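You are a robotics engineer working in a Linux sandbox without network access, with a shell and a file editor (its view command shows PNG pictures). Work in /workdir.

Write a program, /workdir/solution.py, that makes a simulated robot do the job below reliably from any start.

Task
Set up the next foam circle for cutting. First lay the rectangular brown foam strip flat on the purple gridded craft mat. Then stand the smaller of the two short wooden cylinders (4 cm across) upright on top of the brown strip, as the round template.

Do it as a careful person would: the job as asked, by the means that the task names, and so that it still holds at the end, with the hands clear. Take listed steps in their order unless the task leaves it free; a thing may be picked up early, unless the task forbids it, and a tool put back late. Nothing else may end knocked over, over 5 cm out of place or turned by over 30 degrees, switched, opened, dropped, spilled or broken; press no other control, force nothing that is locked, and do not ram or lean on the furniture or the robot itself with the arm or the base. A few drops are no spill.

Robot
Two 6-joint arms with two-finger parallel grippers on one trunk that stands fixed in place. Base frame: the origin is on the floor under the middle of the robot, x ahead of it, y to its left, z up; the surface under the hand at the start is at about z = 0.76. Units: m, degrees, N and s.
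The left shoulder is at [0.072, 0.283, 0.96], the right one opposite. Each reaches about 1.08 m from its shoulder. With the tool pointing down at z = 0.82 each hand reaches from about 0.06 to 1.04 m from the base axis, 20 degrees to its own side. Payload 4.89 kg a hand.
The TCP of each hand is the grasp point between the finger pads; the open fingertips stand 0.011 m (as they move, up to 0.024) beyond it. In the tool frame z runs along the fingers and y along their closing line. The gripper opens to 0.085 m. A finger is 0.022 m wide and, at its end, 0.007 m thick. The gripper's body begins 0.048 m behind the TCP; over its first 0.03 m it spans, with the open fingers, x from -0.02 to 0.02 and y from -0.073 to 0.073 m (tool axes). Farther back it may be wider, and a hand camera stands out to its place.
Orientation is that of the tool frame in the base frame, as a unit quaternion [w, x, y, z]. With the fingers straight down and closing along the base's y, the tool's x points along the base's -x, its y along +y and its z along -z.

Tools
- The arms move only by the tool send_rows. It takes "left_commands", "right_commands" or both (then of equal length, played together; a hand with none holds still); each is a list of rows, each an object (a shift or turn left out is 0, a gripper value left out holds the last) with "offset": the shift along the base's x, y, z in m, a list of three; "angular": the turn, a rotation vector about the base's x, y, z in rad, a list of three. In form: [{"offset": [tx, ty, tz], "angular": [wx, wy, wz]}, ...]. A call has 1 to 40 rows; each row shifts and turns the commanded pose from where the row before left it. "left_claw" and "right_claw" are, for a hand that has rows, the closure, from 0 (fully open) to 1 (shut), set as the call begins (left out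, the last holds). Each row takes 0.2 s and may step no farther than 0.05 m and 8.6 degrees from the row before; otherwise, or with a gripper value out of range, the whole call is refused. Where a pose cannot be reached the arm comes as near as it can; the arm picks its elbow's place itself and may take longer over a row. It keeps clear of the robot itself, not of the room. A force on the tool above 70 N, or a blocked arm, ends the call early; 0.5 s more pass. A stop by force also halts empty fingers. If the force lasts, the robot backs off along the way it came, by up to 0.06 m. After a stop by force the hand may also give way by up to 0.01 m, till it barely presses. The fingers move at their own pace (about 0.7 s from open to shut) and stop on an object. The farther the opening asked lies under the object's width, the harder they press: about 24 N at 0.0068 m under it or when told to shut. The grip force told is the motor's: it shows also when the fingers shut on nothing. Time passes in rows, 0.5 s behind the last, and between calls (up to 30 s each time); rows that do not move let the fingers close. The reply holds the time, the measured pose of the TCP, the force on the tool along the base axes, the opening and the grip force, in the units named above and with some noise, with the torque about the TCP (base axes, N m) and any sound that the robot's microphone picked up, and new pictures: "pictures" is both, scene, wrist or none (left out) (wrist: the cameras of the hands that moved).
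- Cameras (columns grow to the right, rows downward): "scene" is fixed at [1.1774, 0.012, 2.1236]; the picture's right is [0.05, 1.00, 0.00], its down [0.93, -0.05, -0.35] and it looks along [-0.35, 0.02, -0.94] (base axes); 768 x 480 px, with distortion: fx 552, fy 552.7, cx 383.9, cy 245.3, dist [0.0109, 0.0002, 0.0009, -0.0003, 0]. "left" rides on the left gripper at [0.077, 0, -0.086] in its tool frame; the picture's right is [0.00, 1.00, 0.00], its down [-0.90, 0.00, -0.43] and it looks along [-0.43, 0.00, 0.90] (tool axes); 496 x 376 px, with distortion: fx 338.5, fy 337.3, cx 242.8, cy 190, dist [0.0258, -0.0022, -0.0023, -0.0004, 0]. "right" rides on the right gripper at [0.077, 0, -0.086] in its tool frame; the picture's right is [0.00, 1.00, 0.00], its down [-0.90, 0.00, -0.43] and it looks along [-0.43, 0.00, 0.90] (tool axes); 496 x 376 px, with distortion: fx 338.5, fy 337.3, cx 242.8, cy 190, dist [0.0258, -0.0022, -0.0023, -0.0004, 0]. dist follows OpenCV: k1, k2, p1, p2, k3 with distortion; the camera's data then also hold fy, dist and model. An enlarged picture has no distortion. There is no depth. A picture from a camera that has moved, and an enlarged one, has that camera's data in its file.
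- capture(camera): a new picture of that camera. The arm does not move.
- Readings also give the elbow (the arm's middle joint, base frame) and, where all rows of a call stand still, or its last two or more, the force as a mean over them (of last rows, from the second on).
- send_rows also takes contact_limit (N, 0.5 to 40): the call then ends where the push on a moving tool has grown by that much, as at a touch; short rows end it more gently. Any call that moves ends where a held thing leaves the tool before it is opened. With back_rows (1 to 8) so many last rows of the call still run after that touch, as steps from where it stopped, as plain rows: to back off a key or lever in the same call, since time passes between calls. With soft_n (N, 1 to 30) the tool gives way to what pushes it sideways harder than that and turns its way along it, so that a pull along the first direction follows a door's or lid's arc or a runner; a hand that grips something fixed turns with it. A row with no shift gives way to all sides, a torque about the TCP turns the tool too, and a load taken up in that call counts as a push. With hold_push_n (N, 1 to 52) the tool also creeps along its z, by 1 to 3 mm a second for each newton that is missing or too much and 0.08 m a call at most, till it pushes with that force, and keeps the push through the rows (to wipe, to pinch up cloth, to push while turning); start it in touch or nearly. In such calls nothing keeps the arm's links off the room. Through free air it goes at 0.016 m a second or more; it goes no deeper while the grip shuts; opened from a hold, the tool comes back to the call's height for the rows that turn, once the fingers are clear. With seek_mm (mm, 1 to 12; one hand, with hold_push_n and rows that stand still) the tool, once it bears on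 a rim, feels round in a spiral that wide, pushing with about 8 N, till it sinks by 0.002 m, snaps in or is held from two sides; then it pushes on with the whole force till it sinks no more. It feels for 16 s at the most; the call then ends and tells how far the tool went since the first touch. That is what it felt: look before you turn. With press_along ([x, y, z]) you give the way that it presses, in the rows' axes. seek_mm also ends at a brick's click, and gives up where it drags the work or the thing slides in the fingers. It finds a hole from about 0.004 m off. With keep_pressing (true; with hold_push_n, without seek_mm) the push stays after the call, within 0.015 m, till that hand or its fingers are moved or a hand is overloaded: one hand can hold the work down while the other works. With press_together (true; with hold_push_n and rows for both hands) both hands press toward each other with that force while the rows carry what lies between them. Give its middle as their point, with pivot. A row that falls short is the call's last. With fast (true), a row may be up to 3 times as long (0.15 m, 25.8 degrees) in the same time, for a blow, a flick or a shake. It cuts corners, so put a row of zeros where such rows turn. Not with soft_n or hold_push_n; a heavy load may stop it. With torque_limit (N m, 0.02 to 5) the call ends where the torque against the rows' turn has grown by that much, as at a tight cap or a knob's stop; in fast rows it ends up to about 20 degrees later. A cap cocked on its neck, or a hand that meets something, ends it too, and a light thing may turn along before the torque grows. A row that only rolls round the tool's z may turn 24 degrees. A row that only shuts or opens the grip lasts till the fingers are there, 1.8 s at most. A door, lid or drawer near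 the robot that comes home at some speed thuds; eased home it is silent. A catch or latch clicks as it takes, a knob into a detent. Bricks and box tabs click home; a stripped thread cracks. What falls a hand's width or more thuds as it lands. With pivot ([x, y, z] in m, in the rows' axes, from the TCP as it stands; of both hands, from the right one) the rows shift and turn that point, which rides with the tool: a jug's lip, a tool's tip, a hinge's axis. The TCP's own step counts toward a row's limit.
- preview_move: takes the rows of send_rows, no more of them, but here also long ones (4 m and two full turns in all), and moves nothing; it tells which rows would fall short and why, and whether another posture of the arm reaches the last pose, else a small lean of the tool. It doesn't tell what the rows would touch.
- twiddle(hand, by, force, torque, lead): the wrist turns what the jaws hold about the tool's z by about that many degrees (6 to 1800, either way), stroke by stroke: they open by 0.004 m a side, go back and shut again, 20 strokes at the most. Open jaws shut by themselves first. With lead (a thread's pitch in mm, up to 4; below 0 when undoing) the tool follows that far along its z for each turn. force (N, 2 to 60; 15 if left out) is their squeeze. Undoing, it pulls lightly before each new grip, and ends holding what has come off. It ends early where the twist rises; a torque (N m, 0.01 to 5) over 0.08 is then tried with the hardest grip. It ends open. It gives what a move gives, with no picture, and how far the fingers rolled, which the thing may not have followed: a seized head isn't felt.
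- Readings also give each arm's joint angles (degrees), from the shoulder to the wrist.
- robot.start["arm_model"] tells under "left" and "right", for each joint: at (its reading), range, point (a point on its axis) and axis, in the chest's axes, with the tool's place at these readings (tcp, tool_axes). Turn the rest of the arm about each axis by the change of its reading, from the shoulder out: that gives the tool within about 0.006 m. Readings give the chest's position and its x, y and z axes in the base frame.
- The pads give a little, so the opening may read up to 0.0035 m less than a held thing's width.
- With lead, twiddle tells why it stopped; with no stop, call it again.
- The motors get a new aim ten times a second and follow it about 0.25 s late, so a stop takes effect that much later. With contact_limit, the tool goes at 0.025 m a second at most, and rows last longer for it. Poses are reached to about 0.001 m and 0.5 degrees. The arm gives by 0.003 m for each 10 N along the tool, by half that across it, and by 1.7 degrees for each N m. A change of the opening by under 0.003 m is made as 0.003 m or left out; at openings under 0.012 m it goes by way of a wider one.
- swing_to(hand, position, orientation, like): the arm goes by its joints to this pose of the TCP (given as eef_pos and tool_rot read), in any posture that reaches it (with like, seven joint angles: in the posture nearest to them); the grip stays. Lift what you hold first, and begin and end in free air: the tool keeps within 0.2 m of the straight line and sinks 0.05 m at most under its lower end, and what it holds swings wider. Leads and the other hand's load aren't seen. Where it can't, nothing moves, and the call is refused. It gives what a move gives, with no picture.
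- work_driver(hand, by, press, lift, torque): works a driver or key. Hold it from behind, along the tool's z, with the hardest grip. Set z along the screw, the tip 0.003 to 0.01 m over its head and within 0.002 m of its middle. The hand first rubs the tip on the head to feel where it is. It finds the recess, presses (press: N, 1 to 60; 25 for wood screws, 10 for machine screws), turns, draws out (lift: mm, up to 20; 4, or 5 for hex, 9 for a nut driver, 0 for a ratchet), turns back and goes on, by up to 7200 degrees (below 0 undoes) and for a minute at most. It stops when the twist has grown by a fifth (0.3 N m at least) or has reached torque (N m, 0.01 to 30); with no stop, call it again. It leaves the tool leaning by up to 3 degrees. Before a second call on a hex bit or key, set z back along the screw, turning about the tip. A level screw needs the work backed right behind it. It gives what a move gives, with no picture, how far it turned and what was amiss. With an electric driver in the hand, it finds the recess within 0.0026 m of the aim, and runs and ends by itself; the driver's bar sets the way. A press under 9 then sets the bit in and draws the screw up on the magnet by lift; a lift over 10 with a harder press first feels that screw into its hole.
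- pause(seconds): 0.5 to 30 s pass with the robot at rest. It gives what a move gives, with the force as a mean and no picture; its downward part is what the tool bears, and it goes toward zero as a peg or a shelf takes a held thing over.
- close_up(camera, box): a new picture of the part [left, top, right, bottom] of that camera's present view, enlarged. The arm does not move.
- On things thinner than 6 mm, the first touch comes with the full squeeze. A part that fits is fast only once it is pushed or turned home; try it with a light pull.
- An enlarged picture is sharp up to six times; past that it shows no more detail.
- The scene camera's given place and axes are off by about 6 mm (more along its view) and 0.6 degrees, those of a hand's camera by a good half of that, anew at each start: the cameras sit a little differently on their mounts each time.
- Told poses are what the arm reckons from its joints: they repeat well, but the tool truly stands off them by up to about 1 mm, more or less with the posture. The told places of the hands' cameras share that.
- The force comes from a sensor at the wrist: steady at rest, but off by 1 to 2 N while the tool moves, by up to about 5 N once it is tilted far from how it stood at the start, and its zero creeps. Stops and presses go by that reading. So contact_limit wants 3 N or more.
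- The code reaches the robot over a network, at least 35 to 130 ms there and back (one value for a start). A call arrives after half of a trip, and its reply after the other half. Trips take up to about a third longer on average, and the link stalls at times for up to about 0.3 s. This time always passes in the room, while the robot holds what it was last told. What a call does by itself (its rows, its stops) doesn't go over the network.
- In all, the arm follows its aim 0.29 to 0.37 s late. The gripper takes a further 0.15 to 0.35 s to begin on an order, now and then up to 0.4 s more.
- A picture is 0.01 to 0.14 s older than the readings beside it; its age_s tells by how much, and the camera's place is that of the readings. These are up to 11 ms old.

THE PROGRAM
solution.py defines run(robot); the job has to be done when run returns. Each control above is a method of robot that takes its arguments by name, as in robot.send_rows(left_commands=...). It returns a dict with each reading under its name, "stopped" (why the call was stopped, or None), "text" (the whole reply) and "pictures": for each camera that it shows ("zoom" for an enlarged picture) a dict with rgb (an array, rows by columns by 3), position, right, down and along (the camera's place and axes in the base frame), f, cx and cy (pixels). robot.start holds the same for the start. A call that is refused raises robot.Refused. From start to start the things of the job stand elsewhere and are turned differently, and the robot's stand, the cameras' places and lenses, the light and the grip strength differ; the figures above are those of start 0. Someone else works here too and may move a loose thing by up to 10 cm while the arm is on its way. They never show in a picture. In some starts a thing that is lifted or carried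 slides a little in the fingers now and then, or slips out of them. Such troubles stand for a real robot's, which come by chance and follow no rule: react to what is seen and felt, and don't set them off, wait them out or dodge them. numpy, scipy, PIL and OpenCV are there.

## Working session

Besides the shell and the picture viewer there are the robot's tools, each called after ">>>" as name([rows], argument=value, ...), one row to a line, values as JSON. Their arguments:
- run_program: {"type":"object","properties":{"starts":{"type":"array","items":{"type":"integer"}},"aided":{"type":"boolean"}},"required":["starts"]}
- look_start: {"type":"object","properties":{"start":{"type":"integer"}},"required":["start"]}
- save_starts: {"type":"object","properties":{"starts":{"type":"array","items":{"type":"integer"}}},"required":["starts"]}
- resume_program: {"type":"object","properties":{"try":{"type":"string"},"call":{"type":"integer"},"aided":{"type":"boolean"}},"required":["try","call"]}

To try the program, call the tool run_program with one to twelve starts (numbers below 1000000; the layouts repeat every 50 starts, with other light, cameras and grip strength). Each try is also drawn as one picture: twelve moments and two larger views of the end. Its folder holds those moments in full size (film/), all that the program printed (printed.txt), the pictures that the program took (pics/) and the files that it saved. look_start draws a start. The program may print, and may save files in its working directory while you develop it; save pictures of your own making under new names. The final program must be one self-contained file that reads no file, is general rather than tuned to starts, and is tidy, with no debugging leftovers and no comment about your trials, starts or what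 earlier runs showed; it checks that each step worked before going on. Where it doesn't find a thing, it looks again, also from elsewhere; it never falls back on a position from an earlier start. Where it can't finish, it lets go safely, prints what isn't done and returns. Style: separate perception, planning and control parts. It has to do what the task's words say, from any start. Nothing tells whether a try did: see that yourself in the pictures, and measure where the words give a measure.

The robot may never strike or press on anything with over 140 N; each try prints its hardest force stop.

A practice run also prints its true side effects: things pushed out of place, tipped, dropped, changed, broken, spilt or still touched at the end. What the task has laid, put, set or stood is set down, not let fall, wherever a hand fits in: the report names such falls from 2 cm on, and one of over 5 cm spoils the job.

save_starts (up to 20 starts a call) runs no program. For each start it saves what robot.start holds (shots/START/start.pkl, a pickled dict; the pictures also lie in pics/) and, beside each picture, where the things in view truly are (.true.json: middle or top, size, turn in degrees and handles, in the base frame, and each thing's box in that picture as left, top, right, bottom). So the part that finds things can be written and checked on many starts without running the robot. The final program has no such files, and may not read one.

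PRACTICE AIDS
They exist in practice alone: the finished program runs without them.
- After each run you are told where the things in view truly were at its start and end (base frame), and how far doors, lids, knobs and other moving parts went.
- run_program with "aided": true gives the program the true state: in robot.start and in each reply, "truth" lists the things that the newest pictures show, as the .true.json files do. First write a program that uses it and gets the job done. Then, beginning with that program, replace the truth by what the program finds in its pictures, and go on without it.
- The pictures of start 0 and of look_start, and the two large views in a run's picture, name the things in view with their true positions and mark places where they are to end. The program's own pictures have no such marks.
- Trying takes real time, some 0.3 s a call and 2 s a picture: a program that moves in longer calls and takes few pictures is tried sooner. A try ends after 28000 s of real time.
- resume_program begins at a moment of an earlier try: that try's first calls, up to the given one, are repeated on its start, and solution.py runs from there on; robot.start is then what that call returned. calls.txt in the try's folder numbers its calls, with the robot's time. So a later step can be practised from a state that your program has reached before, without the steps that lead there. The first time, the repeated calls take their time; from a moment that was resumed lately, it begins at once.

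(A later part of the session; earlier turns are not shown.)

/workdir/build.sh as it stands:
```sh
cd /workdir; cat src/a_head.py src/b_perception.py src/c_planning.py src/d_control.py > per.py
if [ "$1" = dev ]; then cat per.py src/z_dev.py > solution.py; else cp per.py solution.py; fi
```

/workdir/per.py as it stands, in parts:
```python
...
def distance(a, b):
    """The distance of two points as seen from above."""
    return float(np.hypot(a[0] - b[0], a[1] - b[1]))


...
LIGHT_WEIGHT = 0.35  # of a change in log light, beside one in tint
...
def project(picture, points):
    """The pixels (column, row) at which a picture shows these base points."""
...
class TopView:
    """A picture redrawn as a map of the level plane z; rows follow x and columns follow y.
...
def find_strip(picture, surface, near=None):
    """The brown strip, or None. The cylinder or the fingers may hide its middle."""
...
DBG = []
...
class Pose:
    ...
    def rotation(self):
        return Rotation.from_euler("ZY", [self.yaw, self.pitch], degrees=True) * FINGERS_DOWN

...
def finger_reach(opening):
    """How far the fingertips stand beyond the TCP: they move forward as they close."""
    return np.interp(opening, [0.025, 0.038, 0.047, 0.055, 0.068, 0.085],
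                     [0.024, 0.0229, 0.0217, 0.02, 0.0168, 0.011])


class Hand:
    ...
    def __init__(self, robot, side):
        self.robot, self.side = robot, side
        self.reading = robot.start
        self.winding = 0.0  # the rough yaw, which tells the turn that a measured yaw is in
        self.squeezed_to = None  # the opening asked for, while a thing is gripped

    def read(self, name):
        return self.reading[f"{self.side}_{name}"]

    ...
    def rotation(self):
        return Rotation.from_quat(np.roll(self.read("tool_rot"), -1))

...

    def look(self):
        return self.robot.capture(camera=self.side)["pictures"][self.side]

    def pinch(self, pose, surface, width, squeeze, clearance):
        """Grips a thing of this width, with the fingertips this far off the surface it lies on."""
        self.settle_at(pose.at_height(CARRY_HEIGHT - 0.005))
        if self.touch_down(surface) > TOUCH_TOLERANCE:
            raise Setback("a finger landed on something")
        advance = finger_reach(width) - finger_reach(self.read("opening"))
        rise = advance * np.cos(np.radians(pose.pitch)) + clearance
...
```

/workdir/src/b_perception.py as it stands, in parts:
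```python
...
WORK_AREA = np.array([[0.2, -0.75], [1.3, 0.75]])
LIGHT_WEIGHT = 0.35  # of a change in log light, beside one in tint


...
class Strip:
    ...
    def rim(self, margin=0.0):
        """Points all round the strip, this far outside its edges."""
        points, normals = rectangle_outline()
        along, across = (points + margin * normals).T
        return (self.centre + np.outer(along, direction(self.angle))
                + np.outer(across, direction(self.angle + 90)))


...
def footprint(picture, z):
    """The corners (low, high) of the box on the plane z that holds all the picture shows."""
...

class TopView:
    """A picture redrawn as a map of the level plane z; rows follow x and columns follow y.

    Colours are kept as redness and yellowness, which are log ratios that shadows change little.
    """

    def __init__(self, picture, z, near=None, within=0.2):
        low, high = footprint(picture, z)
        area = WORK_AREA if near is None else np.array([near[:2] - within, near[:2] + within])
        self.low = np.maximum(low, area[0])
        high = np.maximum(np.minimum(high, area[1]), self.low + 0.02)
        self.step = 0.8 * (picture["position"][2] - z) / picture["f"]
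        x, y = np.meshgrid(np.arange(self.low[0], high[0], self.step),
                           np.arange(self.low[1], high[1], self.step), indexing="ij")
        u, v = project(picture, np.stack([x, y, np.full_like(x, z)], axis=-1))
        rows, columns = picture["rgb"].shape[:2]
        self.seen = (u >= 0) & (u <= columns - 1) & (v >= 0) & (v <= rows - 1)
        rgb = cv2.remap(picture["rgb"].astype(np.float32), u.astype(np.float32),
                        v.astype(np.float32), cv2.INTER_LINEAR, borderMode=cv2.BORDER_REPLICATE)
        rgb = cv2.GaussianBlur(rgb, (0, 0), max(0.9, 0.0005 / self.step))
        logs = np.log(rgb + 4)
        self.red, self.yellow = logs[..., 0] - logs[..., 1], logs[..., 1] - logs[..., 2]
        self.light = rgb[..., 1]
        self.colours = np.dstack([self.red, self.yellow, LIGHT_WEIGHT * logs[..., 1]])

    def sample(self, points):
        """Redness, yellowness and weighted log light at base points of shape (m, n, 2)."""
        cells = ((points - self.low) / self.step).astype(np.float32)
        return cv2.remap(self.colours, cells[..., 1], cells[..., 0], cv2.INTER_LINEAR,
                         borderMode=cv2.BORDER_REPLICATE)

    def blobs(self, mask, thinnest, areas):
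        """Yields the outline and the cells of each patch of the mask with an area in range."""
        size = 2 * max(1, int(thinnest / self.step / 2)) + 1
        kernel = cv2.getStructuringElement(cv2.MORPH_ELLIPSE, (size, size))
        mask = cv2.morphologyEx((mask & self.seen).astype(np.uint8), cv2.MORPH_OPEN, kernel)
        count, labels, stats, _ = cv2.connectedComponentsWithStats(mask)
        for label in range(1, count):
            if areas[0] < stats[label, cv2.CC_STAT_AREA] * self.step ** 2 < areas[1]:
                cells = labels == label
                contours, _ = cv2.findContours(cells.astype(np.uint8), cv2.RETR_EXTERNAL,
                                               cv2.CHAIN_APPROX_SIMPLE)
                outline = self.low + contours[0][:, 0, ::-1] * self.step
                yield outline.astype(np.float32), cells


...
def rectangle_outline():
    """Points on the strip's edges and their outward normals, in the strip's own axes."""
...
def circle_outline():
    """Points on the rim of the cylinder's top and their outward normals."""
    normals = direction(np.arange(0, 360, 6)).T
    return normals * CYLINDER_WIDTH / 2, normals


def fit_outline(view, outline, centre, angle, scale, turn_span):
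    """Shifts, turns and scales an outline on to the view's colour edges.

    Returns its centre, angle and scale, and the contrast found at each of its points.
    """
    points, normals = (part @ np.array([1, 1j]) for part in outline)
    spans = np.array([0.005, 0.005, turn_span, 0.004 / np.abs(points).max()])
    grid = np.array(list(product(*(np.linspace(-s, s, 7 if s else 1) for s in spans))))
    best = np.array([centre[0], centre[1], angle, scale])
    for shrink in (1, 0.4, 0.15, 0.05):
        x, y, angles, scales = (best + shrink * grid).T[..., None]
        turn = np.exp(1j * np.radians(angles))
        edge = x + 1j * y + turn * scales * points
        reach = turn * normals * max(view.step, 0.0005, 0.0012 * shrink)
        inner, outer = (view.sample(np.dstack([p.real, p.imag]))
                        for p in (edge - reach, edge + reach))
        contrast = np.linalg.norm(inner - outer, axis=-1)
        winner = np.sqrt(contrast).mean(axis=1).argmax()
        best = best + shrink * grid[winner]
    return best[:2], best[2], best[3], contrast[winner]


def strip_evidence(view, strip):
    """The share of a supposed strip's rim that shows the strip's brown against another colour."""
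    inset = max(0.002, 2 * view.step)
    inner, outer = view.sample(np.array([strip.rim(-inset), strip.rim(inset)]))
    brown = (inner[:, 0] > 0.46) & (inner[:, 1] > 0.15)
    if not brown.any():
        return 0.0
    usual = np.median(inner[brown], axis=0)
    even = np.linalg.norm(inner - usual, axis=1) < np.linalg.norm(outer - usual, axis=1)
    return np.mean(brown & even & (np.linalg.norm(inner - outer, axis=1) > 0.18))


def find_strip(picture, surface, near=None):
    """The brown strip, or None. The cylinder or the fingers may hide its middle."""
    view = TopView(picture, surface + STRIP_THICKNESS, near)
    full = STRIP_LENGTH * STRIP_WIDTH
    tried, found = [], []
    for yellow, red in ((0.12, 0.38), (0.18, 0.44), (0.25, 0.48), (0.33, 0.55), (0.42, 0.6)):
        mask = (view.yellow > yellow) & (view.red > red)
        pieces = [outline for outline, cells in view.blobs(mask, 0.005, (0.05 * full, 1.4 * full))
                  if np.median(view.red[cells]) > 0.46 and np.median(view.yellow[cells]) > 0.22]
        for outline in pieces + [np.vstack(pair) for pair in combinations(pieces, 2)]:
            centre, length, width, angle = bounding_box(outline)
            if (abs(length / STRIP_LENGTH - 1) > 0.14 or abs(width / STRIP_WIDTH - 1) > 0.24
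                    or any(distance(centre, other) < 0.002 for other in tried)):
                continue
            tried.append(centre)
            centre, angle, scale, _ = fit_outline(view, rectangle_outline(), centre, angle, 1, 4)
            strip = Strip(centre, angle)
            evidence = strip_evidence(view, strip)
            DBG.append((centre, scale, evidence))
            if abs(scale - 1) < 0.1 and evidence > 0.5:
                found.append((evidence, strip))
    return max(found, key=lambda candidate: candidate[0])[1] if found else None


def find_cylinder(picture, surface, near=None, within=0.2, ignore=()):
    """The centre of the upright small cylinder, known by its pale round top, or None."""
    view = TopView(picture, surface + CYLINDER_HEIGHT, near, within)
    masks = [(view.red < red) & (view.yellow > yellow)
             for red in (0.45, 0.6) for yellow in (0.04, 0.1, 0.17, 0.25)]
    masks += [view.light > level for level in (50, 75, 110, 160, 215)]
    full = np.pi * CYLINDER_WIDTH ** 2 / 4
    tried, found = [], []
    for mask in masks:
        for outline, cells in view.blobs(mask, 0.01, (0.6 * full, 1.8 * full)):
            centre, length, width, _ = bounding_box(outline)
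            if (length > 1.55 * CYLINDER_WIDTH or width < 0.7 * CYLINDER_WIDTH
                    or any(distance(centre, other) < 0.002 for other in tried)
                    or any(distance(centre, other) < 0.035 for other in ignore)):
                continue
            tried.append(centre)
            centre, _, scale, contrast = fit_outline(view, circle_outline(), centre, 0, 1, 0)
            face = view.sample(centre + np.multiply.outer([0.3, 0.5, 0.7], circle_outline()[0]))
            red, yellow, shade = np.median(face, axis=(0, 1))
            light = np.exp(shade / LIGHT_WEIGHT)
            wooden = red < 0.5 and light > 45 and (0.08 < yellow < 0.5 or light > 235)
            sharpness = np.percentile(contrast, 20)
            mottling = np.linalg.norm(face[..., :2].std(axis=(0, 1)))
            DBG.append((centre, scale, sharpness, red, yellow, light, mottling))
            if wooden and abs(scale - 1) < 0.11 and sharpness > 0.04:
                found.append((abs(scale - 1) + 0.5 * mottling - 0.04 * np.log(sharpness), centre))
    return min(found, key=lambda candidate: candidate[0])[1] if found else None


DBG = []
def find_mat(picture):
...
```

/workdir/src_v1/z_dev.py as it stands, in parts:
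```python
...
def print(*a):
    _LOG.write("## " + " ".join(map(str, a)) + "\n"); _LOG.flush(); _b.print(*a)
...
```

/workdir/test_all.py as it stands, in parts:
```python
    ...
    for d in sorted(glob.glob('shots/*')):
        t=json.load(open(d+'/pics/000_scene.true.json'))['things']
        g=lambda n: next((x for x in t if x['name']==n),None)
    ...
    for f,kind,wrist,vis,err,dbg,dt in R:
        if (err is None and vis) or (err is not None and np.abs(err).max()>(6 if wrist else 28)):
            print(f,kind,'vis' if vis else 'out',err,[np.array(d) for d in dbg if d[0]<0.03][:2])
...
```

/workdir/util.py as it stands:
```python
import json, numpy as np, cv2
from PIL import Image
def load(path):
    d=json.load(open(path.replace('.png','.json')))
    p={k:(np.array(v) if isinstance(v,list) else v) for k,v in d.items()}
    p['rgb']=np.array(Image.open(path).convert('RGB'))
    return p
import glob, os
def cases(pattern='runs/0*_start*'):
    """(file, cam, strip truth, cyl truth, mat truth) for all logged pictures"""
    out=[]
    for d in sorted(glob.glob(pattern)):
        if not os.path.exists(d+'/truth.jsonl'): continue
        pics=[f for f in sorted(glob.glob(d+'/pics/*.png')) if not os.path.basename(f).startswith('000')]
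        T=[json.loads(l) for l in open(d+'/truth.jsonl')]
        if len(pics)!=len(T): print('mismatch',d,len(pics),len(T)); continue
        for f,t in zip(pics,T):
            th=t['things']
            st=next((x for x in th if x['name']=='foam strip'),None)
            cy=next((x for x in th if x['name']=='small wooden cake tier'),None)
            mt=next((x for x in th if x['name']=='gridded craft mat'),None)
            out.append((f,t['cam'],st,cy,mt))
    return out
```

View /tmp/m.png

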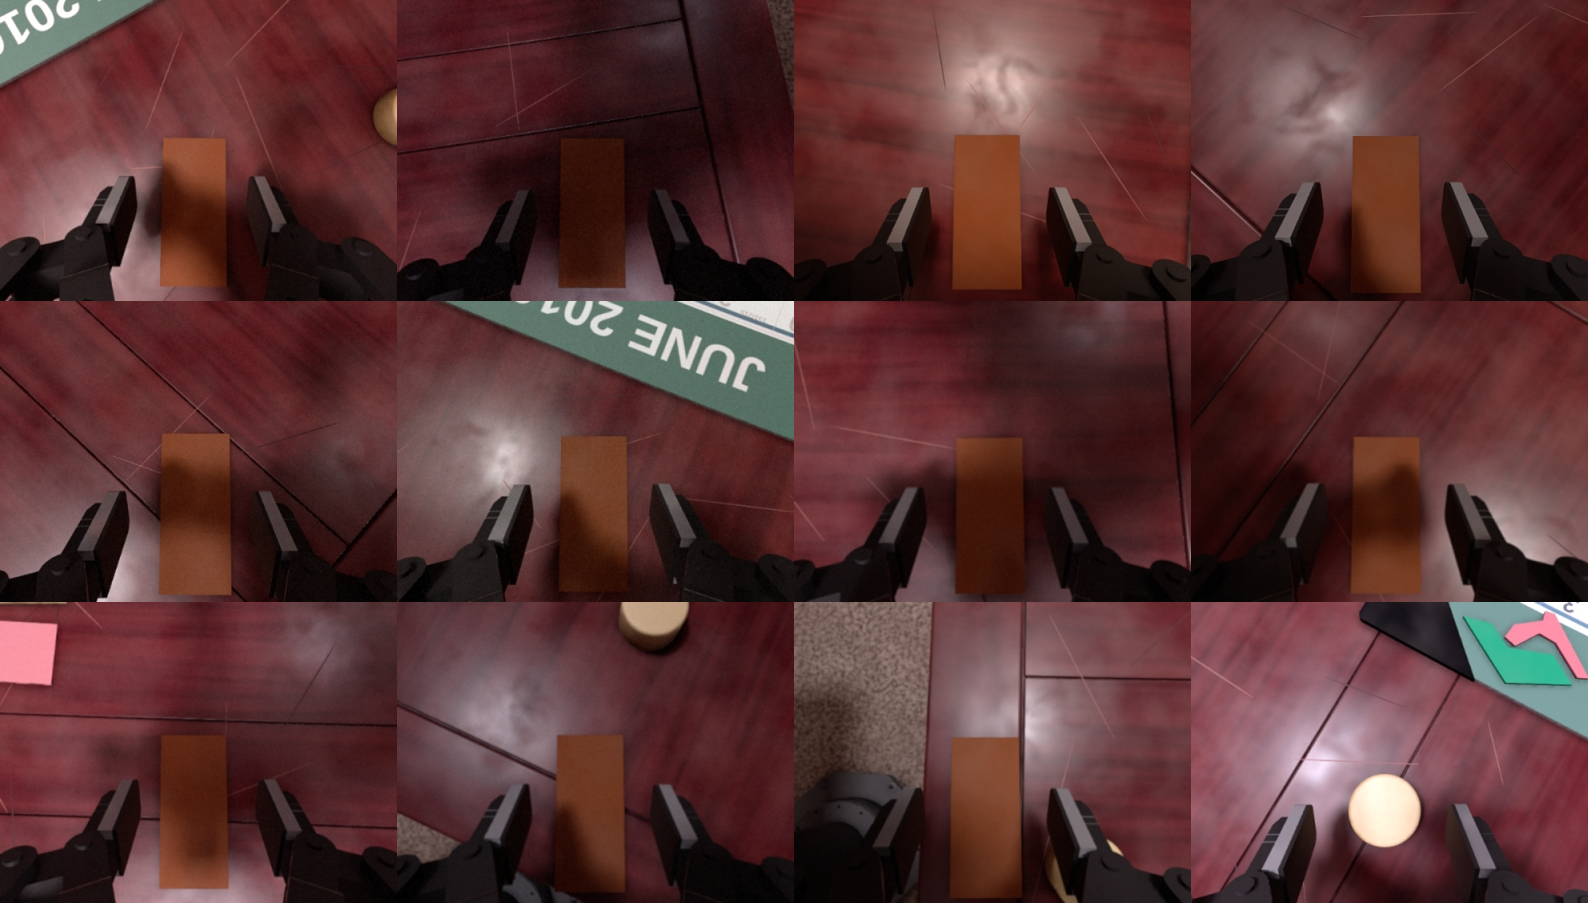

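```bash
cd /workdir && cat > /tmp/sym.py <<'EOF'
import sys; sys.path.insert(0,'/workdir')
from util import *
from per import *
import collections
def jaws_error(picture, middle):
    """How far right of the jaws' true middle a hand's picture shows it, by the fingers' symmetry."""
    u, v = project(picture, middle)
    pixel = (middle - picture["position"]) @ picture["along"] / picture["f"]
    column, row = int(round(u)), int(round(v))
    band = picture["rgb"][row - int(0.018 / pixel):row + int(0.012 / pixel)].astype(np.float32)
    logs = np.log(cv2.GaussianBlur(band, (0, 0), 1.5) + 4)
    edges = np.tanh(15 * np.gradient(np.dstack([logs[..., 0] - logs[..., 1], LIGHT_WEIGHT * logs[..., 1]]), axis=1))
    span = np.arange(int(0.024 / pixel), int(0.046 / pixel))
    axes = column + np.arange(-int(0.009 / pixel), int(0.009 / pixel) + 1)
    match = [-np.mean(edges[:, axis - span] * edges[:, axis + span]) for axis in axes]
    match=np.array(match); k=np.argmax(match); far=np.abs(np.arange(len(match))-k)>4
    return (axes[np.argmax(match)] - u) * pixel, match.max()/np.mean(edges[:,column+np.r_[span,-span]]**2), match[far].max()/match.max()
E=collections.defaultdict(list)
for f,cam,st,cy,mt in cases():
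    if cam=='scene': continue
    p=load(f)
    z=0.90*p['along']-0.43*p['down']; x=-0.43*p['along']-0.90*p['down']
    z/=np.linalg.norm(z); x/=np.linalg.norm(x)
    tcp=p['position']-0.077*x+0.086*z
    e,q,r=jaws_error(p,tcp+0.02*z)
    E[f.split('/')[1]+cam].append(f"{e*1000:.1f}({q:.1f})")
for k,v in E.items(): print(k,' '.join(v))
EOF
python /tmp/sym.py
```

```text
008_start0left -1.8(0.8) -1.8(0.8) -1.4(0.4) -1.8(0.6) -1.8(0.7) -1.8(0.4) -1.8(0.9) -1.5(0.9) -1.5(0.7) -1.8(0.7) -1.4(0.7)
008_start5right 3.1(0.5) -5.2(0.2)
008_start5left -1.8(0.8) -1.8(0.6) -4.9(0.3) 5.8(0.3) -1.8(0.8) -1.8(0.7) -1.8(0.7)
009_start1right -1.1(0.3) -1.1(0.4) -1.1(0.3) -1.1(0.4) -0.7(0.3) -6.8(0.3) -1.4(0.7) -1.4(0.7) -1.5(0.6) -1.4(0.6)
009_start14left -0.3(0.5) -0.3(0.5) 0.5(0.3) 0.1(0.4) -0.3(0.8) -0.3(0.8) -0.3(0.7)
009_start2right -2.6(0.4) -2.6(0.2) -1.8(0.2) -7.9(0.5) -3.0(0.6) -2.6(0.7) -2.6(0.4)
009_start20left -1.4(0.6) -1.8(0.4) -1.4(0.8) -1.4(0.6) -1.4(0.7) -1.4(0.7) -1.4(0.7) -1.5(0.7) -1.4(0.6)
009_start3right 0.1(0.8) 0.5(0.7) 0.8(0.3) 0.8(0.4) 0.5(0.7) 0.8(0.3) 0.8(0.4) 0.5(0.7) 0.4(0.7) 0.5(0.6)
009_start4left 0.5(0.4) 0.1(0.6) 0.8(0.4) 0.5(0.4) 0.5(0.4) 0.5(0.4) 0.5(0.7) 0.5(0.7) 0.1(0.6)
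009_start6right -1.8(0.9) -1.8(0.7) -1.8(0.7) -1.8(0.7) -1.8(0.5) -1.8(0.6) -1.8(0.7) -1.8(0.7) -1.8(0.7) -1.8(0.7) -1.8(0.5)
009_start6left 0.1(0.8) 0.1(0.3)
009_start7right -0.3(0.4) -0.3(0.4) 0.4(0.4) 0.5(0.4) 0.1(0.8) 0.1(0.8) 0.1(0.7)
009_start8left 0.1(0.8) 0.1(0.8) 0.1(0.7) 0.1(0.8) 0.1(0.8) 0.1(0.7) 0.5(0.7) 0.5(0.7) 0.1(0.6)
009_start9right 2.0(0.8) 2.0(0.6)
009_start9left -2.6(0.6) -8.7(0.3) -2.6(0.4) -2.6(0.5) -2.6(0.5)
```

```bash
cd /workdir && python - <<'EOF'
p='src/b_perception.py'
s=open(p).read()
s=s.replace('''        self.colours = np.dstack([self.red, self.yellow, LIGHT_WEIGHT * logs[..., 1]])
''','''        self.colours = np.dstack([self.red, self.yellow, LIGHT_WEIGHT * logs[..., 1]])
        import os
        m=os.environ.get('FEAT','log')
        self.feat = {'log':self.colours,'lin':rgb/150,'sqrt':np.sqrt(rgb/150)*1.3}[m]
''')
s=s.replace('''    def blobs(''','''    def sample2(self, points):
        cells = ((points - self.low) / self.step).astype(np.float32)
        return cv2.remap(self.feat, cells[..., 1], cells[..., 0], cv2.INTER_LINEAR,
                         borderMode=cv2.BORDER_REPLICATE)

    def blobs(''')
s=s.replace("inner, outer = (view.sample(np.dstack","inner, outer = (view.sample2(np.dstack")
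s=s.replace('''def strip_evidence(view, strip):
    """The share of a supposed strip's rim that shows the strip's brown against another colour."""
    inset = max(0.002, 2 * view.step)
    inner, outer = view.sample(np.array([strip.rim(-inset), strip.rim(inset)]))
''','''def strip_evidence(view, strip, scale):
    """The share of a supposed strip's rim that shows the strip's brown against another colour."""
    inset = max(0.002, 2 * view.step)
    rims = np.array([strip.rim(-inset), strip.rim(inset)])
    inner, outer = view.sample(strip.centre + scale * (rims - strip.centre))
''')
s=s.replace("strip_evidence(view, strip)\n","strip_evidence(view, strip, scale)\n")
open(p,'w').write(s)
EOF
sh build.sh dev; sed -i 's/(6 if wrist else 28)/(9 if wrist else 28)/' test_all.py; for m in lin sqrt log; do echo "=========== $m"; FEAT=$m python test_all.py | cut -c1-170 | grep -v "^shots\|^runs" ; done
```

```text
=========== lin
n 406 max time 0.8948974609375
strip scene 94
[[0.002 0.959 0.191]
 [0.003 0.975 0.521]
 [0.01  0.994 1.   ]
 [0.02  1.016 1.   ]
 [0.027 1.018 1.   ]]
   bad [0.673 1.114 0.529] shots/4/pics/000_scene.png
   bad [0.484 0.874 0.5  ] runs/009_start3/pics/025_scene.png
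   bad [0.412 0.875 0.5  ] runs/009_start8/pics/058_scene.png
   bad [0.411 0.878 0.485] runs/009_start8/pics/025_scene.png
   bad [0.409 0.919 0.485] runs/009_start8/pics/070_scene.png
   bad [0.412 0.878 0.471] runs/009_start8/pics/059_scene.png
strip wrist 60
[[0.    0.95  0.5  ]
 [0.    0.952 0.531]
 [0.002 1.    0.853]
 [0.006 1.036 1.   ]
 [0.007 1.038 1.   ]]
   bad [0.357 1.067 0.176] runs/008_start5/pics/034_left.png
   bad [0.452 1.007 0.118] runs/009_start8/pics/034_left.png
   bad [0.471 0.975 0.103] runs/008_start0/pics/058_left.png
   bad [0.365 0.955 0.088] runs/009_start6/pics/066_left.png
   bad [0.451 1.104 0.088] runs/009_start8/pics/034_left.png
   bad [0.357 0.945 0.074] runs/008_start5/pics/032_left.png
cyl scene 95
[[  0.003   0.933   0.114   0.004   0.126  85.014   0.007]
 [  0.003   0.946   0.222   0.009   0.129  93.739   0.008]
 [  0.011   0.983   0.551   0.209   0.222 182.443   0.017]
 [  0.019   1.004   0.851   0.332   0.353 256.125   0.031]
 [  0.027   1.04    0.926   0.344   0.375 257.601   0.031]]
   bad [ 0.042  1.053  0.392  0.535  0.401 89.964  0.073] runs/008_start5/pics/063_scene.png
   bad [  0.874   1.1     0.382   0.107   0.163 152.089   0.015] shots/33/pics/000_scene.png
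   bad [  0.708   0.88    0.237   0.129   0.152 126.215   0.042] shots/36/pics/000_scene.png
   bad [  0.584   1.113   0.231   0.147   0.191 172.864   0.007] runs/009_start1/pics/059_scene.png
   bad [  0.737   1.093   0.23    0.075   0.146 186.476   0.009] shots/39/pics/000_scene.png
   bad [  0.881   1.087   0.224   0.131   0.186 128.01    0.035] shots/26/pics/000_scene.png
cyl wrist 78
[[  0.      0.833   0.026   0.042   0.099  59.015   0.012]
 [  0.001   0.909   0.042   0.11    0.115  69.681   0.015]
 [  0.002   0.98    0.276   0.197   0.228 147.495   0.057]
 [  0.007   1.03    0.654   0.369   0.397 231.884   0.143]
 [  0.007   1.037   0.72    0.395   0.418 247.984   0.243]]
   bad [ 0.192  1.073  0.04   0.351  0.222 73.892  0.079] runs/009_start8/pics/032_left.png
   bad [ 0.191  1.137  0.037  0.347  0.216 75.705  0.066] runs/009_start8/pics/032_left.png
   bad [ 0.149  0.877  0.035  0.35   0.219 77.644  0.079] runs/009_start8/pics/028_left.png
   bad [ 0.144  1.123  0.027  0.325  0.2   86.84   0.05 ] runs/009_start8/pics/028_left.png
   bad [ 0.165  0.907  0.024  0.369  0.163 48.033  0.046] runs/009_start20/pics/008_left.png
   bad [ 0.18   0.957  0.019  0.244  0.128 94.705  0.018] runs/009_start7/pics/027_right.png
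=========== sqrt
n 406 max time 0.8790812492370605
strip scene 94
[[0.002 0.965 0.397]
 [0.003 0.971 0.609]
 [0.01  0.996 1.   ]
 [0.02  1.007 1.   ]
 [0.027 1.014 1.   ]]
   bad [0.483 0.874 0.618] runs/009_start3/pics/025_scene.png
   bad [0.39  0.874 0.544] shots/3/pics/000_scene.png
   bad [0.48  0.874 0.515] shots/4/pics/000_scene.png
   bad [0.671 1.052 0.515] shots/4/pics/000_scene.png
   bad [0.403 1.097 0.5  ] runs/009_start1/pics/023_scene.png
   bad [0.48  0.874 0.5  ] runs/009_start4/pics/003_scene.png
strip wrist 60
[[0.    0.946 0.5  ]
 [0.001 0.949 0.543]
 [0.002 0.996 0.853]
 [0.006 1.034 1.   ]
 [0.007 1.038 1.   ]]
   bad [0.357 1.067 0.176] runs/008_start5/pics/034_left.png
   bad [0.471 0.972 0.118] runs/008_start0/pics/058_left.png
   bad [0.361 0.951 0.074] runs/009_start6/pics/066_left.png
   bad [0.451 1.104 0.074] runs/009_start8/pics/034_left.png
   bad [0.45  1.098 0.074] runs/009_start8/pics/034_left.png
   bad [0.349 0.957 0.029] runs/008_start5/pics/034_left.png
cyl scene 95
[[  0.003   0.947   0.083   0.004   0.126  84.991   0.007]
 [  0.003   0.963   0.133   0.009   0.129  93.603   0.008]
 [  0.012   1.01    0.41    0.209   0.222 182.38    0.017]
 [  0.019   1.045   0.633   0.332   0.353 256.171   0.031]
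 [  0.026   1.057   0.692   0.344   0.375 257.507   0.032]]
   bad [  0.875   1.123   0.291   0.107   0.163 151.805   0.015] shots/33/pics/000_scene.png
   bad [ 0.042  1.02   0.277  0.535  0.402 89.834  0.072] runs/008_start5/pics/063_scene.png
   bad [  0.936   1.147   0.227   0.127   0.157 101.492   0.038] shots/35/pics/000_scene.png
   bad [  0.88    1.1     0.188   0.131   0.187 127.332   0.033] shots/26/pics/000_scene.png
   bad [  0.738   1.117   0.167   0.075   0.146 186.242   0.009] shots/39/pics/000_scene.png
   bad [  0.781   1.16    0.154   0.139   0.176 144.396   0.011] shots/19/pics/000_scene.png
cyl wrist 78
[[  0.      0.903   0.081   0.042   0.099  59.438   0.012]
 [  0.      0.918   0.084   0.11    0.116  69.644   0.015]
 [  0.002   0.99    0.277   0.197   0.228 147.714   0.056]
 [  0.007   1.038   0.469   0.368   0.396 231.844   0.143]
 [  0.007   1.043   0.584   0.395   0.418 247.889   0.243]]
   bad [ 0.191  1.14   0.04   0.346  0.216 75.857  0.066] runs/009_start8/pics/032_left.png
   bad [ 0.194  0.997  0.035  0.369  0.234 70.239  0.083] runs/009_start8/pics/032_left.png
   bad [ 0.149  0.877  0.031  0.35   0.219 77.644  0.079] runs/009_start8/pics/028_left.png
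   bad [ 0.149  0.877  0.03   0.35   0.219 77.644  0.079] runs/009_start8/pics/028_left.png
   bad [ 0.165  0.907  0.027  0.369  0.163 48.033  0.046] runs/009_start20/pics/008_left.png
   bad [ 0.712  0.887  0.023  0.343  0.142 67.658  0.074] runs/009_start1/pics/057_right.png
=========== log
n 406 max time 0.9588408470153809
strip scene 94
[[0.002 0.93  0.5  ]
 [0.003 0.932 0.662]
 [0.01  0.982 1.   ]
 [0.02  1.056 1.   ]
 [0.027 1.071 1.   ]]
   bad [0.297 0.874 0.721] shots/31/pics/000_scene.png
   bad [0.551 0.874 0.706] shots/14/pics/000_scene.png
   bad [0.478 0.874 0.691] runs/009_start2/pics/049_scene.png
   bad [0.479 0.874 0.691] runs/009_start3/pics/025_scene.png
   bad [0.478 0.874 0.691] runs/009_start3/pics/049_scene.png
   bad [0.388 0.874 0.691] shots/3/pics/000_scene.png
strip wrist 60
[[0.    0.938 0.5  ]
 [0.    0.941 0.519]
 [0.002 0.995 0.846]
 [0.006 1.033 1.   ]
 [0.007 1.042 1.   ]]
   bad [0.461 1.068 0.221] runs/009_start8/pics/034_left.png
   bad [0.451 0.967 0.103] runs/009_start8/pics/034_left.png
   bad [0.358 0.942 0.088] runs/008_start5/pics/032_left.png
   bad [0.362 0.976 0.088] runs/009_start6/pics/066_left.png
   bad [0.35  0.938 0.074] runs/008_start5/pics/034_left.png
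   bad [0.35  0.93  0.059] runs/008_start5/pics/034_left.png
cyl scene 95
[[  0.002   0.983   0.095   0.003   0.127  84.981   0.007]
 [  0.004   0.993   0.113   0.009   0.129  93.634   0.008]
 [  0.011   1.057   0.212   0.209   0.223 182.526   0.017]
 [  0.019   1.127   0.482   0.332   0.356 256.278   0.031]
 [  0.026   1.153   0.539   0.344   0.376 257.412   0.032]]
   bad [ 0.734  0.883  0.568  0.377  0.499 96.052  0.075] shots/35/pics/000_scene.png
   bad [ 0.775  0.88   0.544  0.389  0.51  90.853  0.065] shots/35/pics/000_scene.png
   bad [ 0.386  0.897  0.521  0.448  0.52  98.7    0.078] runs/009_start3/pics/025_scene.png
   bad [  0.472   0.863   0.519   0.372   0.473 117.744   0.075] shots/36/pics/000_scene.png
   bad [  0.511   0.85    0.517   0.335   0.525 107.521   0.072] shots/12/pics/000_scene.png
   bad [ 0.387  0.897  0.511  0.454  0.518 98.472  0.068] runs/009_start3/pics/049_scene.png
cyl wrist 78
[[  0.      0.92    0.091   0.042   0.099  60.735   0.012]
 [  0.      0.943   0.101   0.11    0.116  70.541   0.015]
 [  0.002   1.007   0.17    0.197   0.228 148.448   0.055]
 [  0.007   1.055   0.427   0.365   0.391 231.888   0.14 ]
 [  0.007   1.06    0.455   0.39    0.419 247.889   0.212]]
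   bad [ 0.194  0.997  0.022  0.362  0.233 70.971  0.082] runs/009_start8/pics/032_left.png
   bad [ 0.196  0.967  0.021  0.547  0.408 70.234  0.041] runs/009_start4/pics/008_left.png
   bad [ 0.146  1.09   0.021  0.333  0.209 83.29   0.059] runs/009_start8/pics/028_left.png
   bad [ 0.148  0.88   0.018  0.348  0.219 77.815  0.077] runs/009_start8/pics/028_left.png
   bad [ 0.713  0.887  0.014  0.347  0.145 66.556  0.075] runs/009_start1/pics/057_right.png
   bad [  0.267   0.913   0.011  -0.276   0.116 101.499   0.015] runs/009_start4/pics/006_left.png
```

```bash
cd /workdir && FEAT=sqrt python - <<'EOF'
from util import *
from per import *
import per
tiles=[]
def tile(p,c,z,txt):
    v=TopView(p,z,np.array(c),0.08)
    im=cv2.resize(np.clip((v.feat/1.3)**2*150*1.3,0,255).astype(np.uint8)[...,::-1],(240,240),interpolation=cv2.INTER_CUBIC)
    cv2.putText(im,txt,(2,12),0,0.42,(0,255,0),1); tiles.append(im)
good=[];bad=[]
C=cases()
for d in sorted(glob.glob('shots/*')):
    t=json.load(open(d+'/pics/000_scene.true.json'))['things']; C.append((d+'/pics/000_scene.png','scene',t[0],None,None))
for f,cam,st,cy,mt in C:
    if cam!='scene': continue
    p=load(f); per.DBG.clear(); find_strip(p,0.763)
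    g=[d for d in per.DBG if distance(d[0],st['centre'])<0.03]
    if g: good.append((max(g,key=lambda d:d[2]),f))
    bad+=[(d,f) for d in per.DBG if distance(d[0],st['centre'])>0.035]
good.sort(key=lambda g:g[0][2]); bad.sort(key=lambda g:-g[0][2])
for d,f in good[:6]+bad[:12]: tile(load(f),d[0],0.765,f"{d[0][0]:.2f},{d[0][1]:.2f} s{d[1]:.2f} e{d[2]:.2f} {f.split('/')[1][-7:]}")
cv2.imwrite('/tmp/m.png',np.vstack([np.hstack(tiles[i:i+6]) for i in (0,6,12)]))
EOF
```

```text
(no output)
```

View /tmp/m.png

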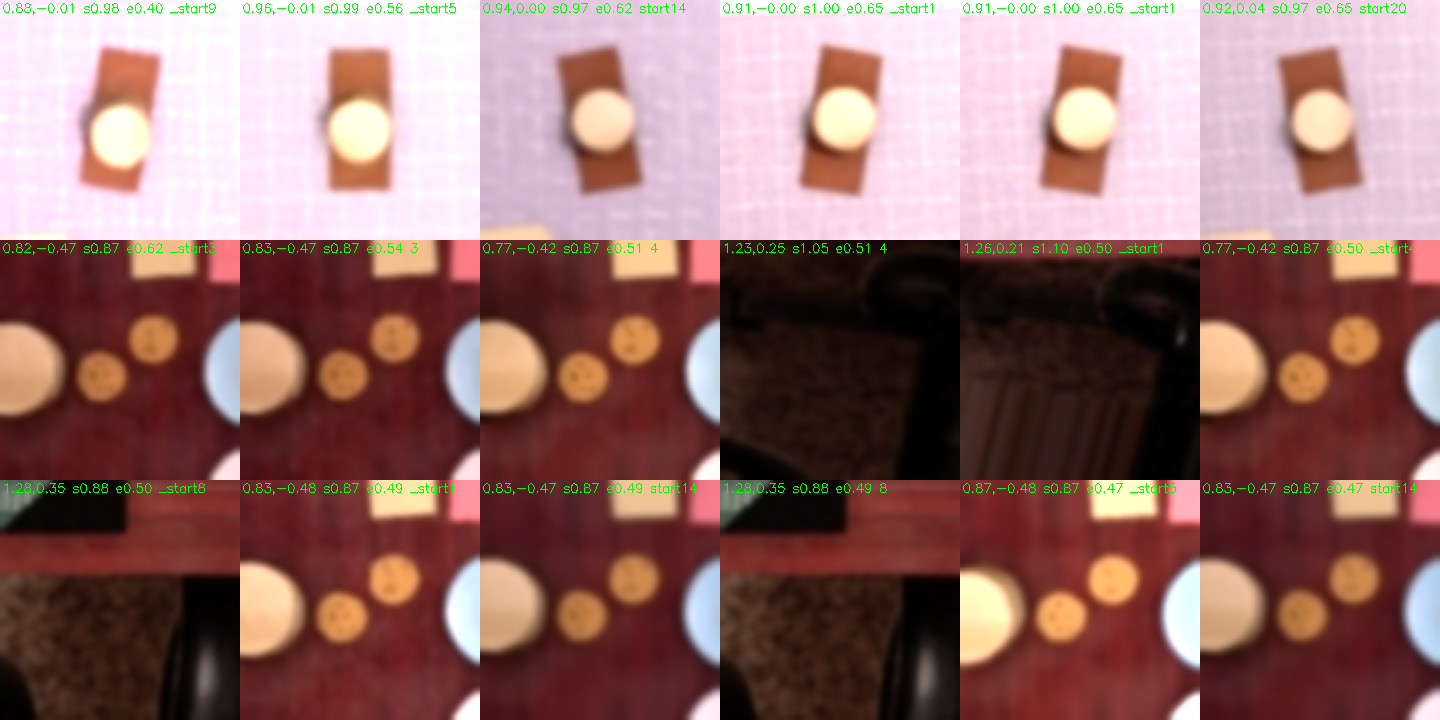

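```bash
cd /workdir && python - <<'EOF'
p='src/b_perception.py'
s=open(p).read()
a=s.index('class TopView:'); b=s.index('    def blobs(')
s=s[:a]+'''def colours_at(picture, points):
    """The colours that a picture shows at base points of shape (m, n, 3), and which it shows."""
    u, v = project(picture, points)
    rows, columns = picture["rgb"].shape[:2]
    rgb = cv2.remap(picture["rgb"].astype(np.float32), u.astype(np.float32),
                    v.astype(np.float32), cv2.INTER_LINEAR, borderMode=cv2.BORDER_REPLICATE)
    return rgb, (u >= 0) & (u <= columns - 1) & (v >= 0) & (v <= rows - 1)


def tints(rgb):
    """Redness and yellowness, as log ratios that the light's strength leaves alone, and light."""
    logs = np.log(rgb + 4)
    return logs[..., 0] - logs[..., 1], logs[..., 1] - logs[..., 2], rgb[..., 1]


def contrast(a, b):
    """How much colours differ, on a scale that suits both shadow and bright light."""
    return np.linalg.norm(np.sqrt(a) - np.sqrt(b), axis=-1)


def finger_symmetry(picture, tips):
    """How well the fingers mirror each other if their middle shows each of SIDEWAYS_ERRORS off.

    tips holds the inner faces of the two fingertips, as the arm reckons them.
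    """
    step, middle = SIDEWAYS_ERRORS[1] - SIDEWAYS_ERRORS[0], tips.mean(axis=0)
    down, right = np.meshgrid(np.arange(-0.018, 0.012, step), step * np.arange(-180, 181),
                              indexing="ij")
    rgb, _ = colours_at(picture, middle + np.multiply.outer(down, picture["down"])
                        + np.multiply.outer(right, picture["right"]))
    red, _, light = tints(cv2.GaussianBlur(rgb, (0, 0), 1.5))
    edges = np.tanh(15 * np.gradient(np.dstack([red, 0.35 * np.log(light + 4)]), axis=1))
    half_gap = np.linalg.norm(tips[0] - middle)
    span = np.arange(int((half_gap - 0.003) / step), int((half_gap + 0.017) / step))
    axes = 180 + np.round(SIDEWAYS_ERRORS / step).astype(int)
    return np.array([-np.mean(edges[:, axis - span] * edges[:, axis + span]) for axis in axes])


class TopView:
    """A picture redrawn as a map of the level plane z; rows follow x and columns follow y."""

    def __init__(self, picture, z, near=None, within=0.2):
        low, high = footprint(picture, z)
        area = WORK_AREA if near is None else np.array([near[:2] - within, near[:2] + within])
        self.low = np.maximum(low, area[0])
        high = np.maximum(np.minimum(high, area[1]), self.low + 0.02)
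        self.range = picture["position"][2] - z
        self.step = 0.8 * self.range / picture["f"]
        x, y = np.meshgrid(np.arange(self.low[0], high[0], self.step),
                           np.arange(self.low[1], high[1], self.step), indexing="ij")
        rgb, self.seen = colours_at(picture, np.stack([x, y, np.full_like(x, z)], axis=-1))
        self.rgb = cv2.GaussianBlur(rgb, (0, 0), max(0.9, 0.0005 / self.step))
        self.red, self.yellow, self.light = tints(self.rgb)

    def sample(self, points):
        """The colours at base points, given as an array of shape (m, n, 2)."""
        cells = ((points - self.low) / self.step).astype(np.float32)
        return cv2.remap(self.rgb, cells[..., 1], cells[..., 0], cv2.INTER_LINEAR,
                         borderMode=cv2.BORDER_REPLICATE)

    def right_size(self, scale, tolerance):
        """Whether a thing seen at this scale has its size, given the doubt in the range."""
        return abs(scale - 1) < tolerance + 0.01 / self.range

'''+s[b:]
s=s.replace('''LIGHT_WEIGHT = 0.35  # of a change in log light, beside one in tint
''','''SIDEWAYS_ERRORS = 0.0004 * np.arange(-22, 23)  # by which a hand's camera may sit off its place
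''')
s=s.replace("view.sample2(","view.sample(")
s=s.replace('''        contrast = np.linalg.norm(inner - outer, axis=-1)
        winner = np.sqrt(contrast).mean(axis=1).argmax()
        best = best + shrink * grid[winner]
    return best[:2], best[2], best[3], contrast[winner]''','''        steps = contrast(inner, outer)
        winner = np.sqrt(steps).mean(axis=1).argmax()
        best = best + shrink * grid[winner]
    return best[:2], best[2], best[3], steps[winner]''')
a=s.index('    brown = (inner[:, 0]'); b=s.index('def find_strip(')
s=s[:a]+'''    red, yellow, _ = tints(inner)
    brown = (red > 0.35) & (yellow > 0.1)
    if not brown.any():
        return 0.0
    usual = np.median(inner[brown], axis=0)
    return np.mean(brown & (contrast(inner, usual) < contrast(outer, usual))
                   & (contrast(inner, outer) > 0.6))


'''+s[b:]
s=s.replace('''            centre, angle, scale, _ = fit_outline(view, rectangle_outline(), centre, angle, 1, 4)
''','''            centre, angle, scale, steps = fit_outline(view, rectangle_outline(), centre, angle, 1, 4)
''')
s=s.replace("DBG.append((centre, scale, evidence))","DBG.append((centre, scale, evidence, np.percentile(steps,30), np.median(steps)))")
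s=s.replace("if abs(scale - 1) < 0.1 and evidence > 0.5:","if view.right_size(scale, 0.055) and evidence > 0.4:")
a=s.index('            centre, _, scale, contrast = fit_outline(view, circle_outline()'); b=s.index('    return min(found, key=lambda candidate: candidate[0])[1] if found else None\n\n\nDBG')
s=s[:a]+'''            centre, _, scale, steps = fit_outline(view, circle_outline(), centre, 0, 1, 0)
            face = view.sample(centre + np.multiply.outer([0.3, 0.5, 0.7], circle_outline()[0]))
            red, yellow, light = tints(np.median(face, axis=(0, 1)))
            wooden = red < 0.5 and light > 40 and (0.08 < yellow < 0.5 or light > 235)
            sharpness = np.percentile(steps, 20)
            mottling = face[..., 1].std() / max(light, 1)
            DBG.append((centre, scale, sharpness, red, yellow, light, mottling))
            if wooden and view.right_size(scale, 0.08) and sharpness > 0.5:
                found.append((abs(scale - 1) + 0.5 * mottling - 0.04 * np.log(sharpness), centre))
'''+s[b:]
open(p,'w').write(s)

p='src/d_control.py'
s=open(p).read()
s=s.replace('''        self.squeezed_to = None  # the opening asked for, while a thing is gripped
''','''        self.squeezed_to = None  # the opening asked for, while a thing is gripped
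        self.symmetry = np.zeros(len(SIDEWAYS_ERRORS))
''')
s=s.replace('''    def look(self):
        return self.robot.capture(camera=self.side)["pictures"][self.side]
''','''    def look(self):
        """A picture from the hand's camera, whose place is put right by the fingers in view."""
        picture = self.robot.capture(camera=self.side)["pictures"][self.side]
        opening = self.read("opening")
        tips = [(0, side * opening / 2, finger_reach(opening)) for side in (-1, 1)]
        self.symmetry += finger_symmetry(picture, self.read("eef_pos") + self.rotation.apply(tips))
        error = SIDEWAYS_ERRORS[self.symmetry.argmax()] * np.asarray(picture["right"])
        return {**picture, "position": picture["position"] - error}
''')
open(p,'w').write(s)
EOF
sh build.sh dev; python test_all.py | cut -c1-170
cat > /tmp/sym2.py <<'EOF'
import sys,re; sys.path.insert(0,'/workdir')
from util import *
from per import *
import collections
E=collections.defaultdict(list); S=collections.defaultdict(float)
ops={}
for d in glob.glob('runs/0*_start*'):
    if not os.path.exists(d+'/truth.jsonl'): continue
    L=[];op={}
    for l in open(d+'/log.txt'):
        w=l.split()
        if w[1]=='send': op[w[2]]=float(re.search(r'op=([\d.]+)',l).group(1))
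        elif w[1] in('capt','clos'): L.append(op.get(w[2]))
    for f,o in zip([f for f in sorted(glob.glob(d+'/pics/*.png')) if '/000_' not in f],L): ops[f]=o
for f,cam,st,cy,mt in cases():
    if cam=='scene': continue
    p=load(f)
    z=0.90*p['along']-0.43*p['down']; x=-0.43*p['along']-0.90*p['down']
    z/=np.linalg.norm(z); x/=np.linalg.norm(x)
    tcp=p['position']-0.077*x+0.086*z; o=ops[f]
    k=f.split('/')[1]+cam
    c=finger_symmetry(p,np.array([tcp+finger_reach(o)*z+s*o/2*p['right'] for s in(-1,1)]))
    S[k]=S[k]+c
    E[k].append(f"{SIDEWAYS_ERRORS[S[k].argmax()]*1000:.1f}({SIDEWAYS_ERRORS[c.argmax()]*1000:.1f})")
for k,v in E.items(): print(k,' '.join(v))
EOF
python /tmp/sym2.py
```

```text
shots/30/pics/000_scene.png strip vis [-142.795  362.736] []
n 406 max time 0.909325361251831
strip scene 94
[[0.002 0.965 0.662 0.676 0.732]
 [0.003 0.971 0.691 0.727 0.793]
 [0.01  0.995 1.    1.513 1.821]
 [0.02  1.007 1.    4.305 4.49 ]
 [0.027 1.014 1.    4.322 4.9  ]]
   bad [0.403 1.097 0.735 0.644 0.997] runs/009_start1/pics/023_scene.png
   bad [0.412 0.875 0.706 0.575 1.68 ] runs/009_start8/pics/070_scene.png
   bad [0.412 0.875 0.691 0.671 1.843] runs/009_start8/pics/058_scene.png
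   bad [0.411 0.878 0.691 0.595 1.718] runs/009_start8/pics/067_scene.png
   bad [0.412 0.874 0.676 0.6   1.799] runs/009_start8/pics/060_scene.png
   bad [0.671 1.052 0.676 0.68  1.142] shots/4/pics/000_scene.png
strip wrist 60
[[0.    0.945 0.5   0.737 0.855]
 [0.001 0.949 0.543 0.825 0.996]
 [0.002 0.996 0.816 1.474 3.074]
 [0.006 1.034 1.    3.621 4.142]
 [0.007 1.038 1.    3.726 4.179]]
   bad [0.451 1.104 0.206 0.152 0.243] runs/009_start8/pics/034_left.png
   bad [0.357 1.067 0.191 0.139 0.361] runs/008_start5/pics/034_left.png
   bad [0.361 0.951 0.191 0.205 0.341] runs/009_start6/pics/066_left.png
   bad [0.45  1.098 0.191 0.149 0.235] runs/009_start8/pics/034_left.png
   bad [0.471 0.971 0.147 0.205 0.542] runs/008_start0/pics/058_left.png
   bad [0.349 0.957 0.118 0.174 0.358] runs/008_start5/pics/034_left.png
cyl scene 95
[[  0.002   0.947   0.783   0.005   0.125  80.993   0.018]
 [  0.003   0.963   1.249   0.01    0.131  89.612   0.019]
 [  0.012   1.013   3.831   0.206   0.223 178.38    0.03 ]
 [  0.019   1.047   5.926   0.331   0.355 252.169   0.058]
 [  0.026   1.057   6.524   0.343   0.37  253.508   0.061]]
   bad [  0.875   1.123   2.729   0.109   0.164 147.866   0.08 ] shots/33/pics/000_scene.png
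   bad [ 0.042  1.02   2.597  0.534  0.406 85.891  0.082] runs/008_start5/pics/063_scene.png
   bad [ 0.936  1.147  2.14   0.13   0.15  97.509  0.132] shots/35/pics/000_scene.png
   bad [  0.881   1.107   1.999   0.129   0.183 123.338   0.11 ] shots/26/pics/000_scene.png
   bad [  0.738   1.123   1.594   0.075   0.149 181.938   0.053] shots/39/pics/000_scene.png
   bad [  0.903   1.14    1.462   0.141   0.18  144.659   0.059] runs/009_start20/pics/003_scene.png
cyl wrist 78
[[  0.      0.903   0.759   0.043   0.1    55.439   0.016]
 [  0.      0.917   0.791   0.11    0.117  65.644   0.029]
 [  0.002   0.992   2.611   0.198   0.232 143.717   0.186]
 [  0.007   1.038   4.42    0.369   0.402 227.845   0.575]
 [  0.007   1.04    5.477   0.406   0.425 243.889   0.71 ]]
   bad [ 0.194  0.997  0.334  0.371  0.236 66.253  0.216] runs/009_start8/pics/032_left.png
   bad [ 0.191  1.13   0.325  0.345  0.218 72.174  0.201] runs/009_start8/pics/032_left.png
   bad [ 0.149  0.877  0.295  0.352  0.222 73.652  0.214] runs/009_start8/pics/028_left.png
   bad [ 0.149  0.877  0.282  0.352  0.222 73.652  0.214] runs/009_start8/pics/028_left.png
   bad [ 0.165  0.907  0.253  0.37   0.165 44.043  0.158] runs/009_start20/pics/008_left.png
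   bad [ 0.712  0.887  0.213  0.338  0.14  63.666  0.239] runs/009_start1/pics/057_right.png
008_start0left -1.6(-1.6) -1.6(-1.6) -1.6(-1.6) -1.6(-1.6) -1.6(-1.6) -1.6(-1.6) -1.6(-1.6) -1.6(-1.6) -1.6(-1.6) -1.6(-1.2) -1.6(-1.6)
008_start5right 3.2(3.2) 3.2(-5.6)
008_start5left -1.6(-1.6) -1.6(-1.6) -1.6(-1.2) -1.6(-1.6) -1.6(-1.6) -1.6(-1.6) -1.6(-1.6)
009_start1right -1.2(-1.2) -1.2(-1.2) -1.2(-1.2) -1.2(-1.2) -1.2(-0.8) -1.2(-6.8) -1.2(-1.6) -1.2(-1.2) -1.2(-1.6) -1.2(-1.2)
009_start14left 0.0(0.0) -0.4(-0.4) 0.0(0.4) 0.0(0.0) 0.0(0.0) 0.0(0.0) 0.0(-0.4)
009_start2right -2.8(-2.8) -2.4(-2.4) -2.4(-2.0) -2.4(-8.0) -2.4(-2.8) -2.4(-2.4) -2.4(-2.8)
009_start20left -1.6(-1.6) -1.6(-1.6) -1.6(-1.6) -1.6(-1.6) -1.6(-1.6) -1.6(-1.6) -1.6(-1.2) -1.2(-1.2) -1.2(-1.2)
009_start3right 0.4(0.4) 0.4(0.4) 0.4(0.8) 0.4(0.8) 0.4(0.4) 0.4(0.8) 0.4(0.8) 0.4(0.4) 0.4(0.4) 0.4(0.4)
009_start4left 0.4(0.4) 0.4(0.0) 0.4(0.8) 0.4(0.4) 0.4(0.4) 0.4(0.4) 0.4(0.4) 0.4(0.4) 0.4(0.4)
009_start6right -2.0(-2.0) -2.0(-2.0) -2.0(-2.0) -2.0(-2.0) -2.0(-2.0) -2.0(-2.0) -2.0(-2.0) -2.0(-1.6) -2.0(-1.6) -2.0(-1.2) -2.0(-2.0)
009_start6left 0.0(0.0) 0.0(0.0)
009_start7right 0.0(0.0) -0.4(-0.4) 0.0(0.4) 0.0(0.4) 0.0(0.4) 0.0(0.4) 0.0(0.0)
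009_start8left 0.0(0.0) 0.0(0.0) 0.4(0.4) 0.4(0.0) 0.4(0.4) 0.4(0.4) 0.4(0.4) 0.4(0.4) 0.4(0.4)
009_start9right 2.0(2.0) 2.0(2.0)
009_start9left -2.4(-2.4) -2.4(-2.4) -2.4(-2.4) -2.4(-2.4) -2.4(-2.4)
```

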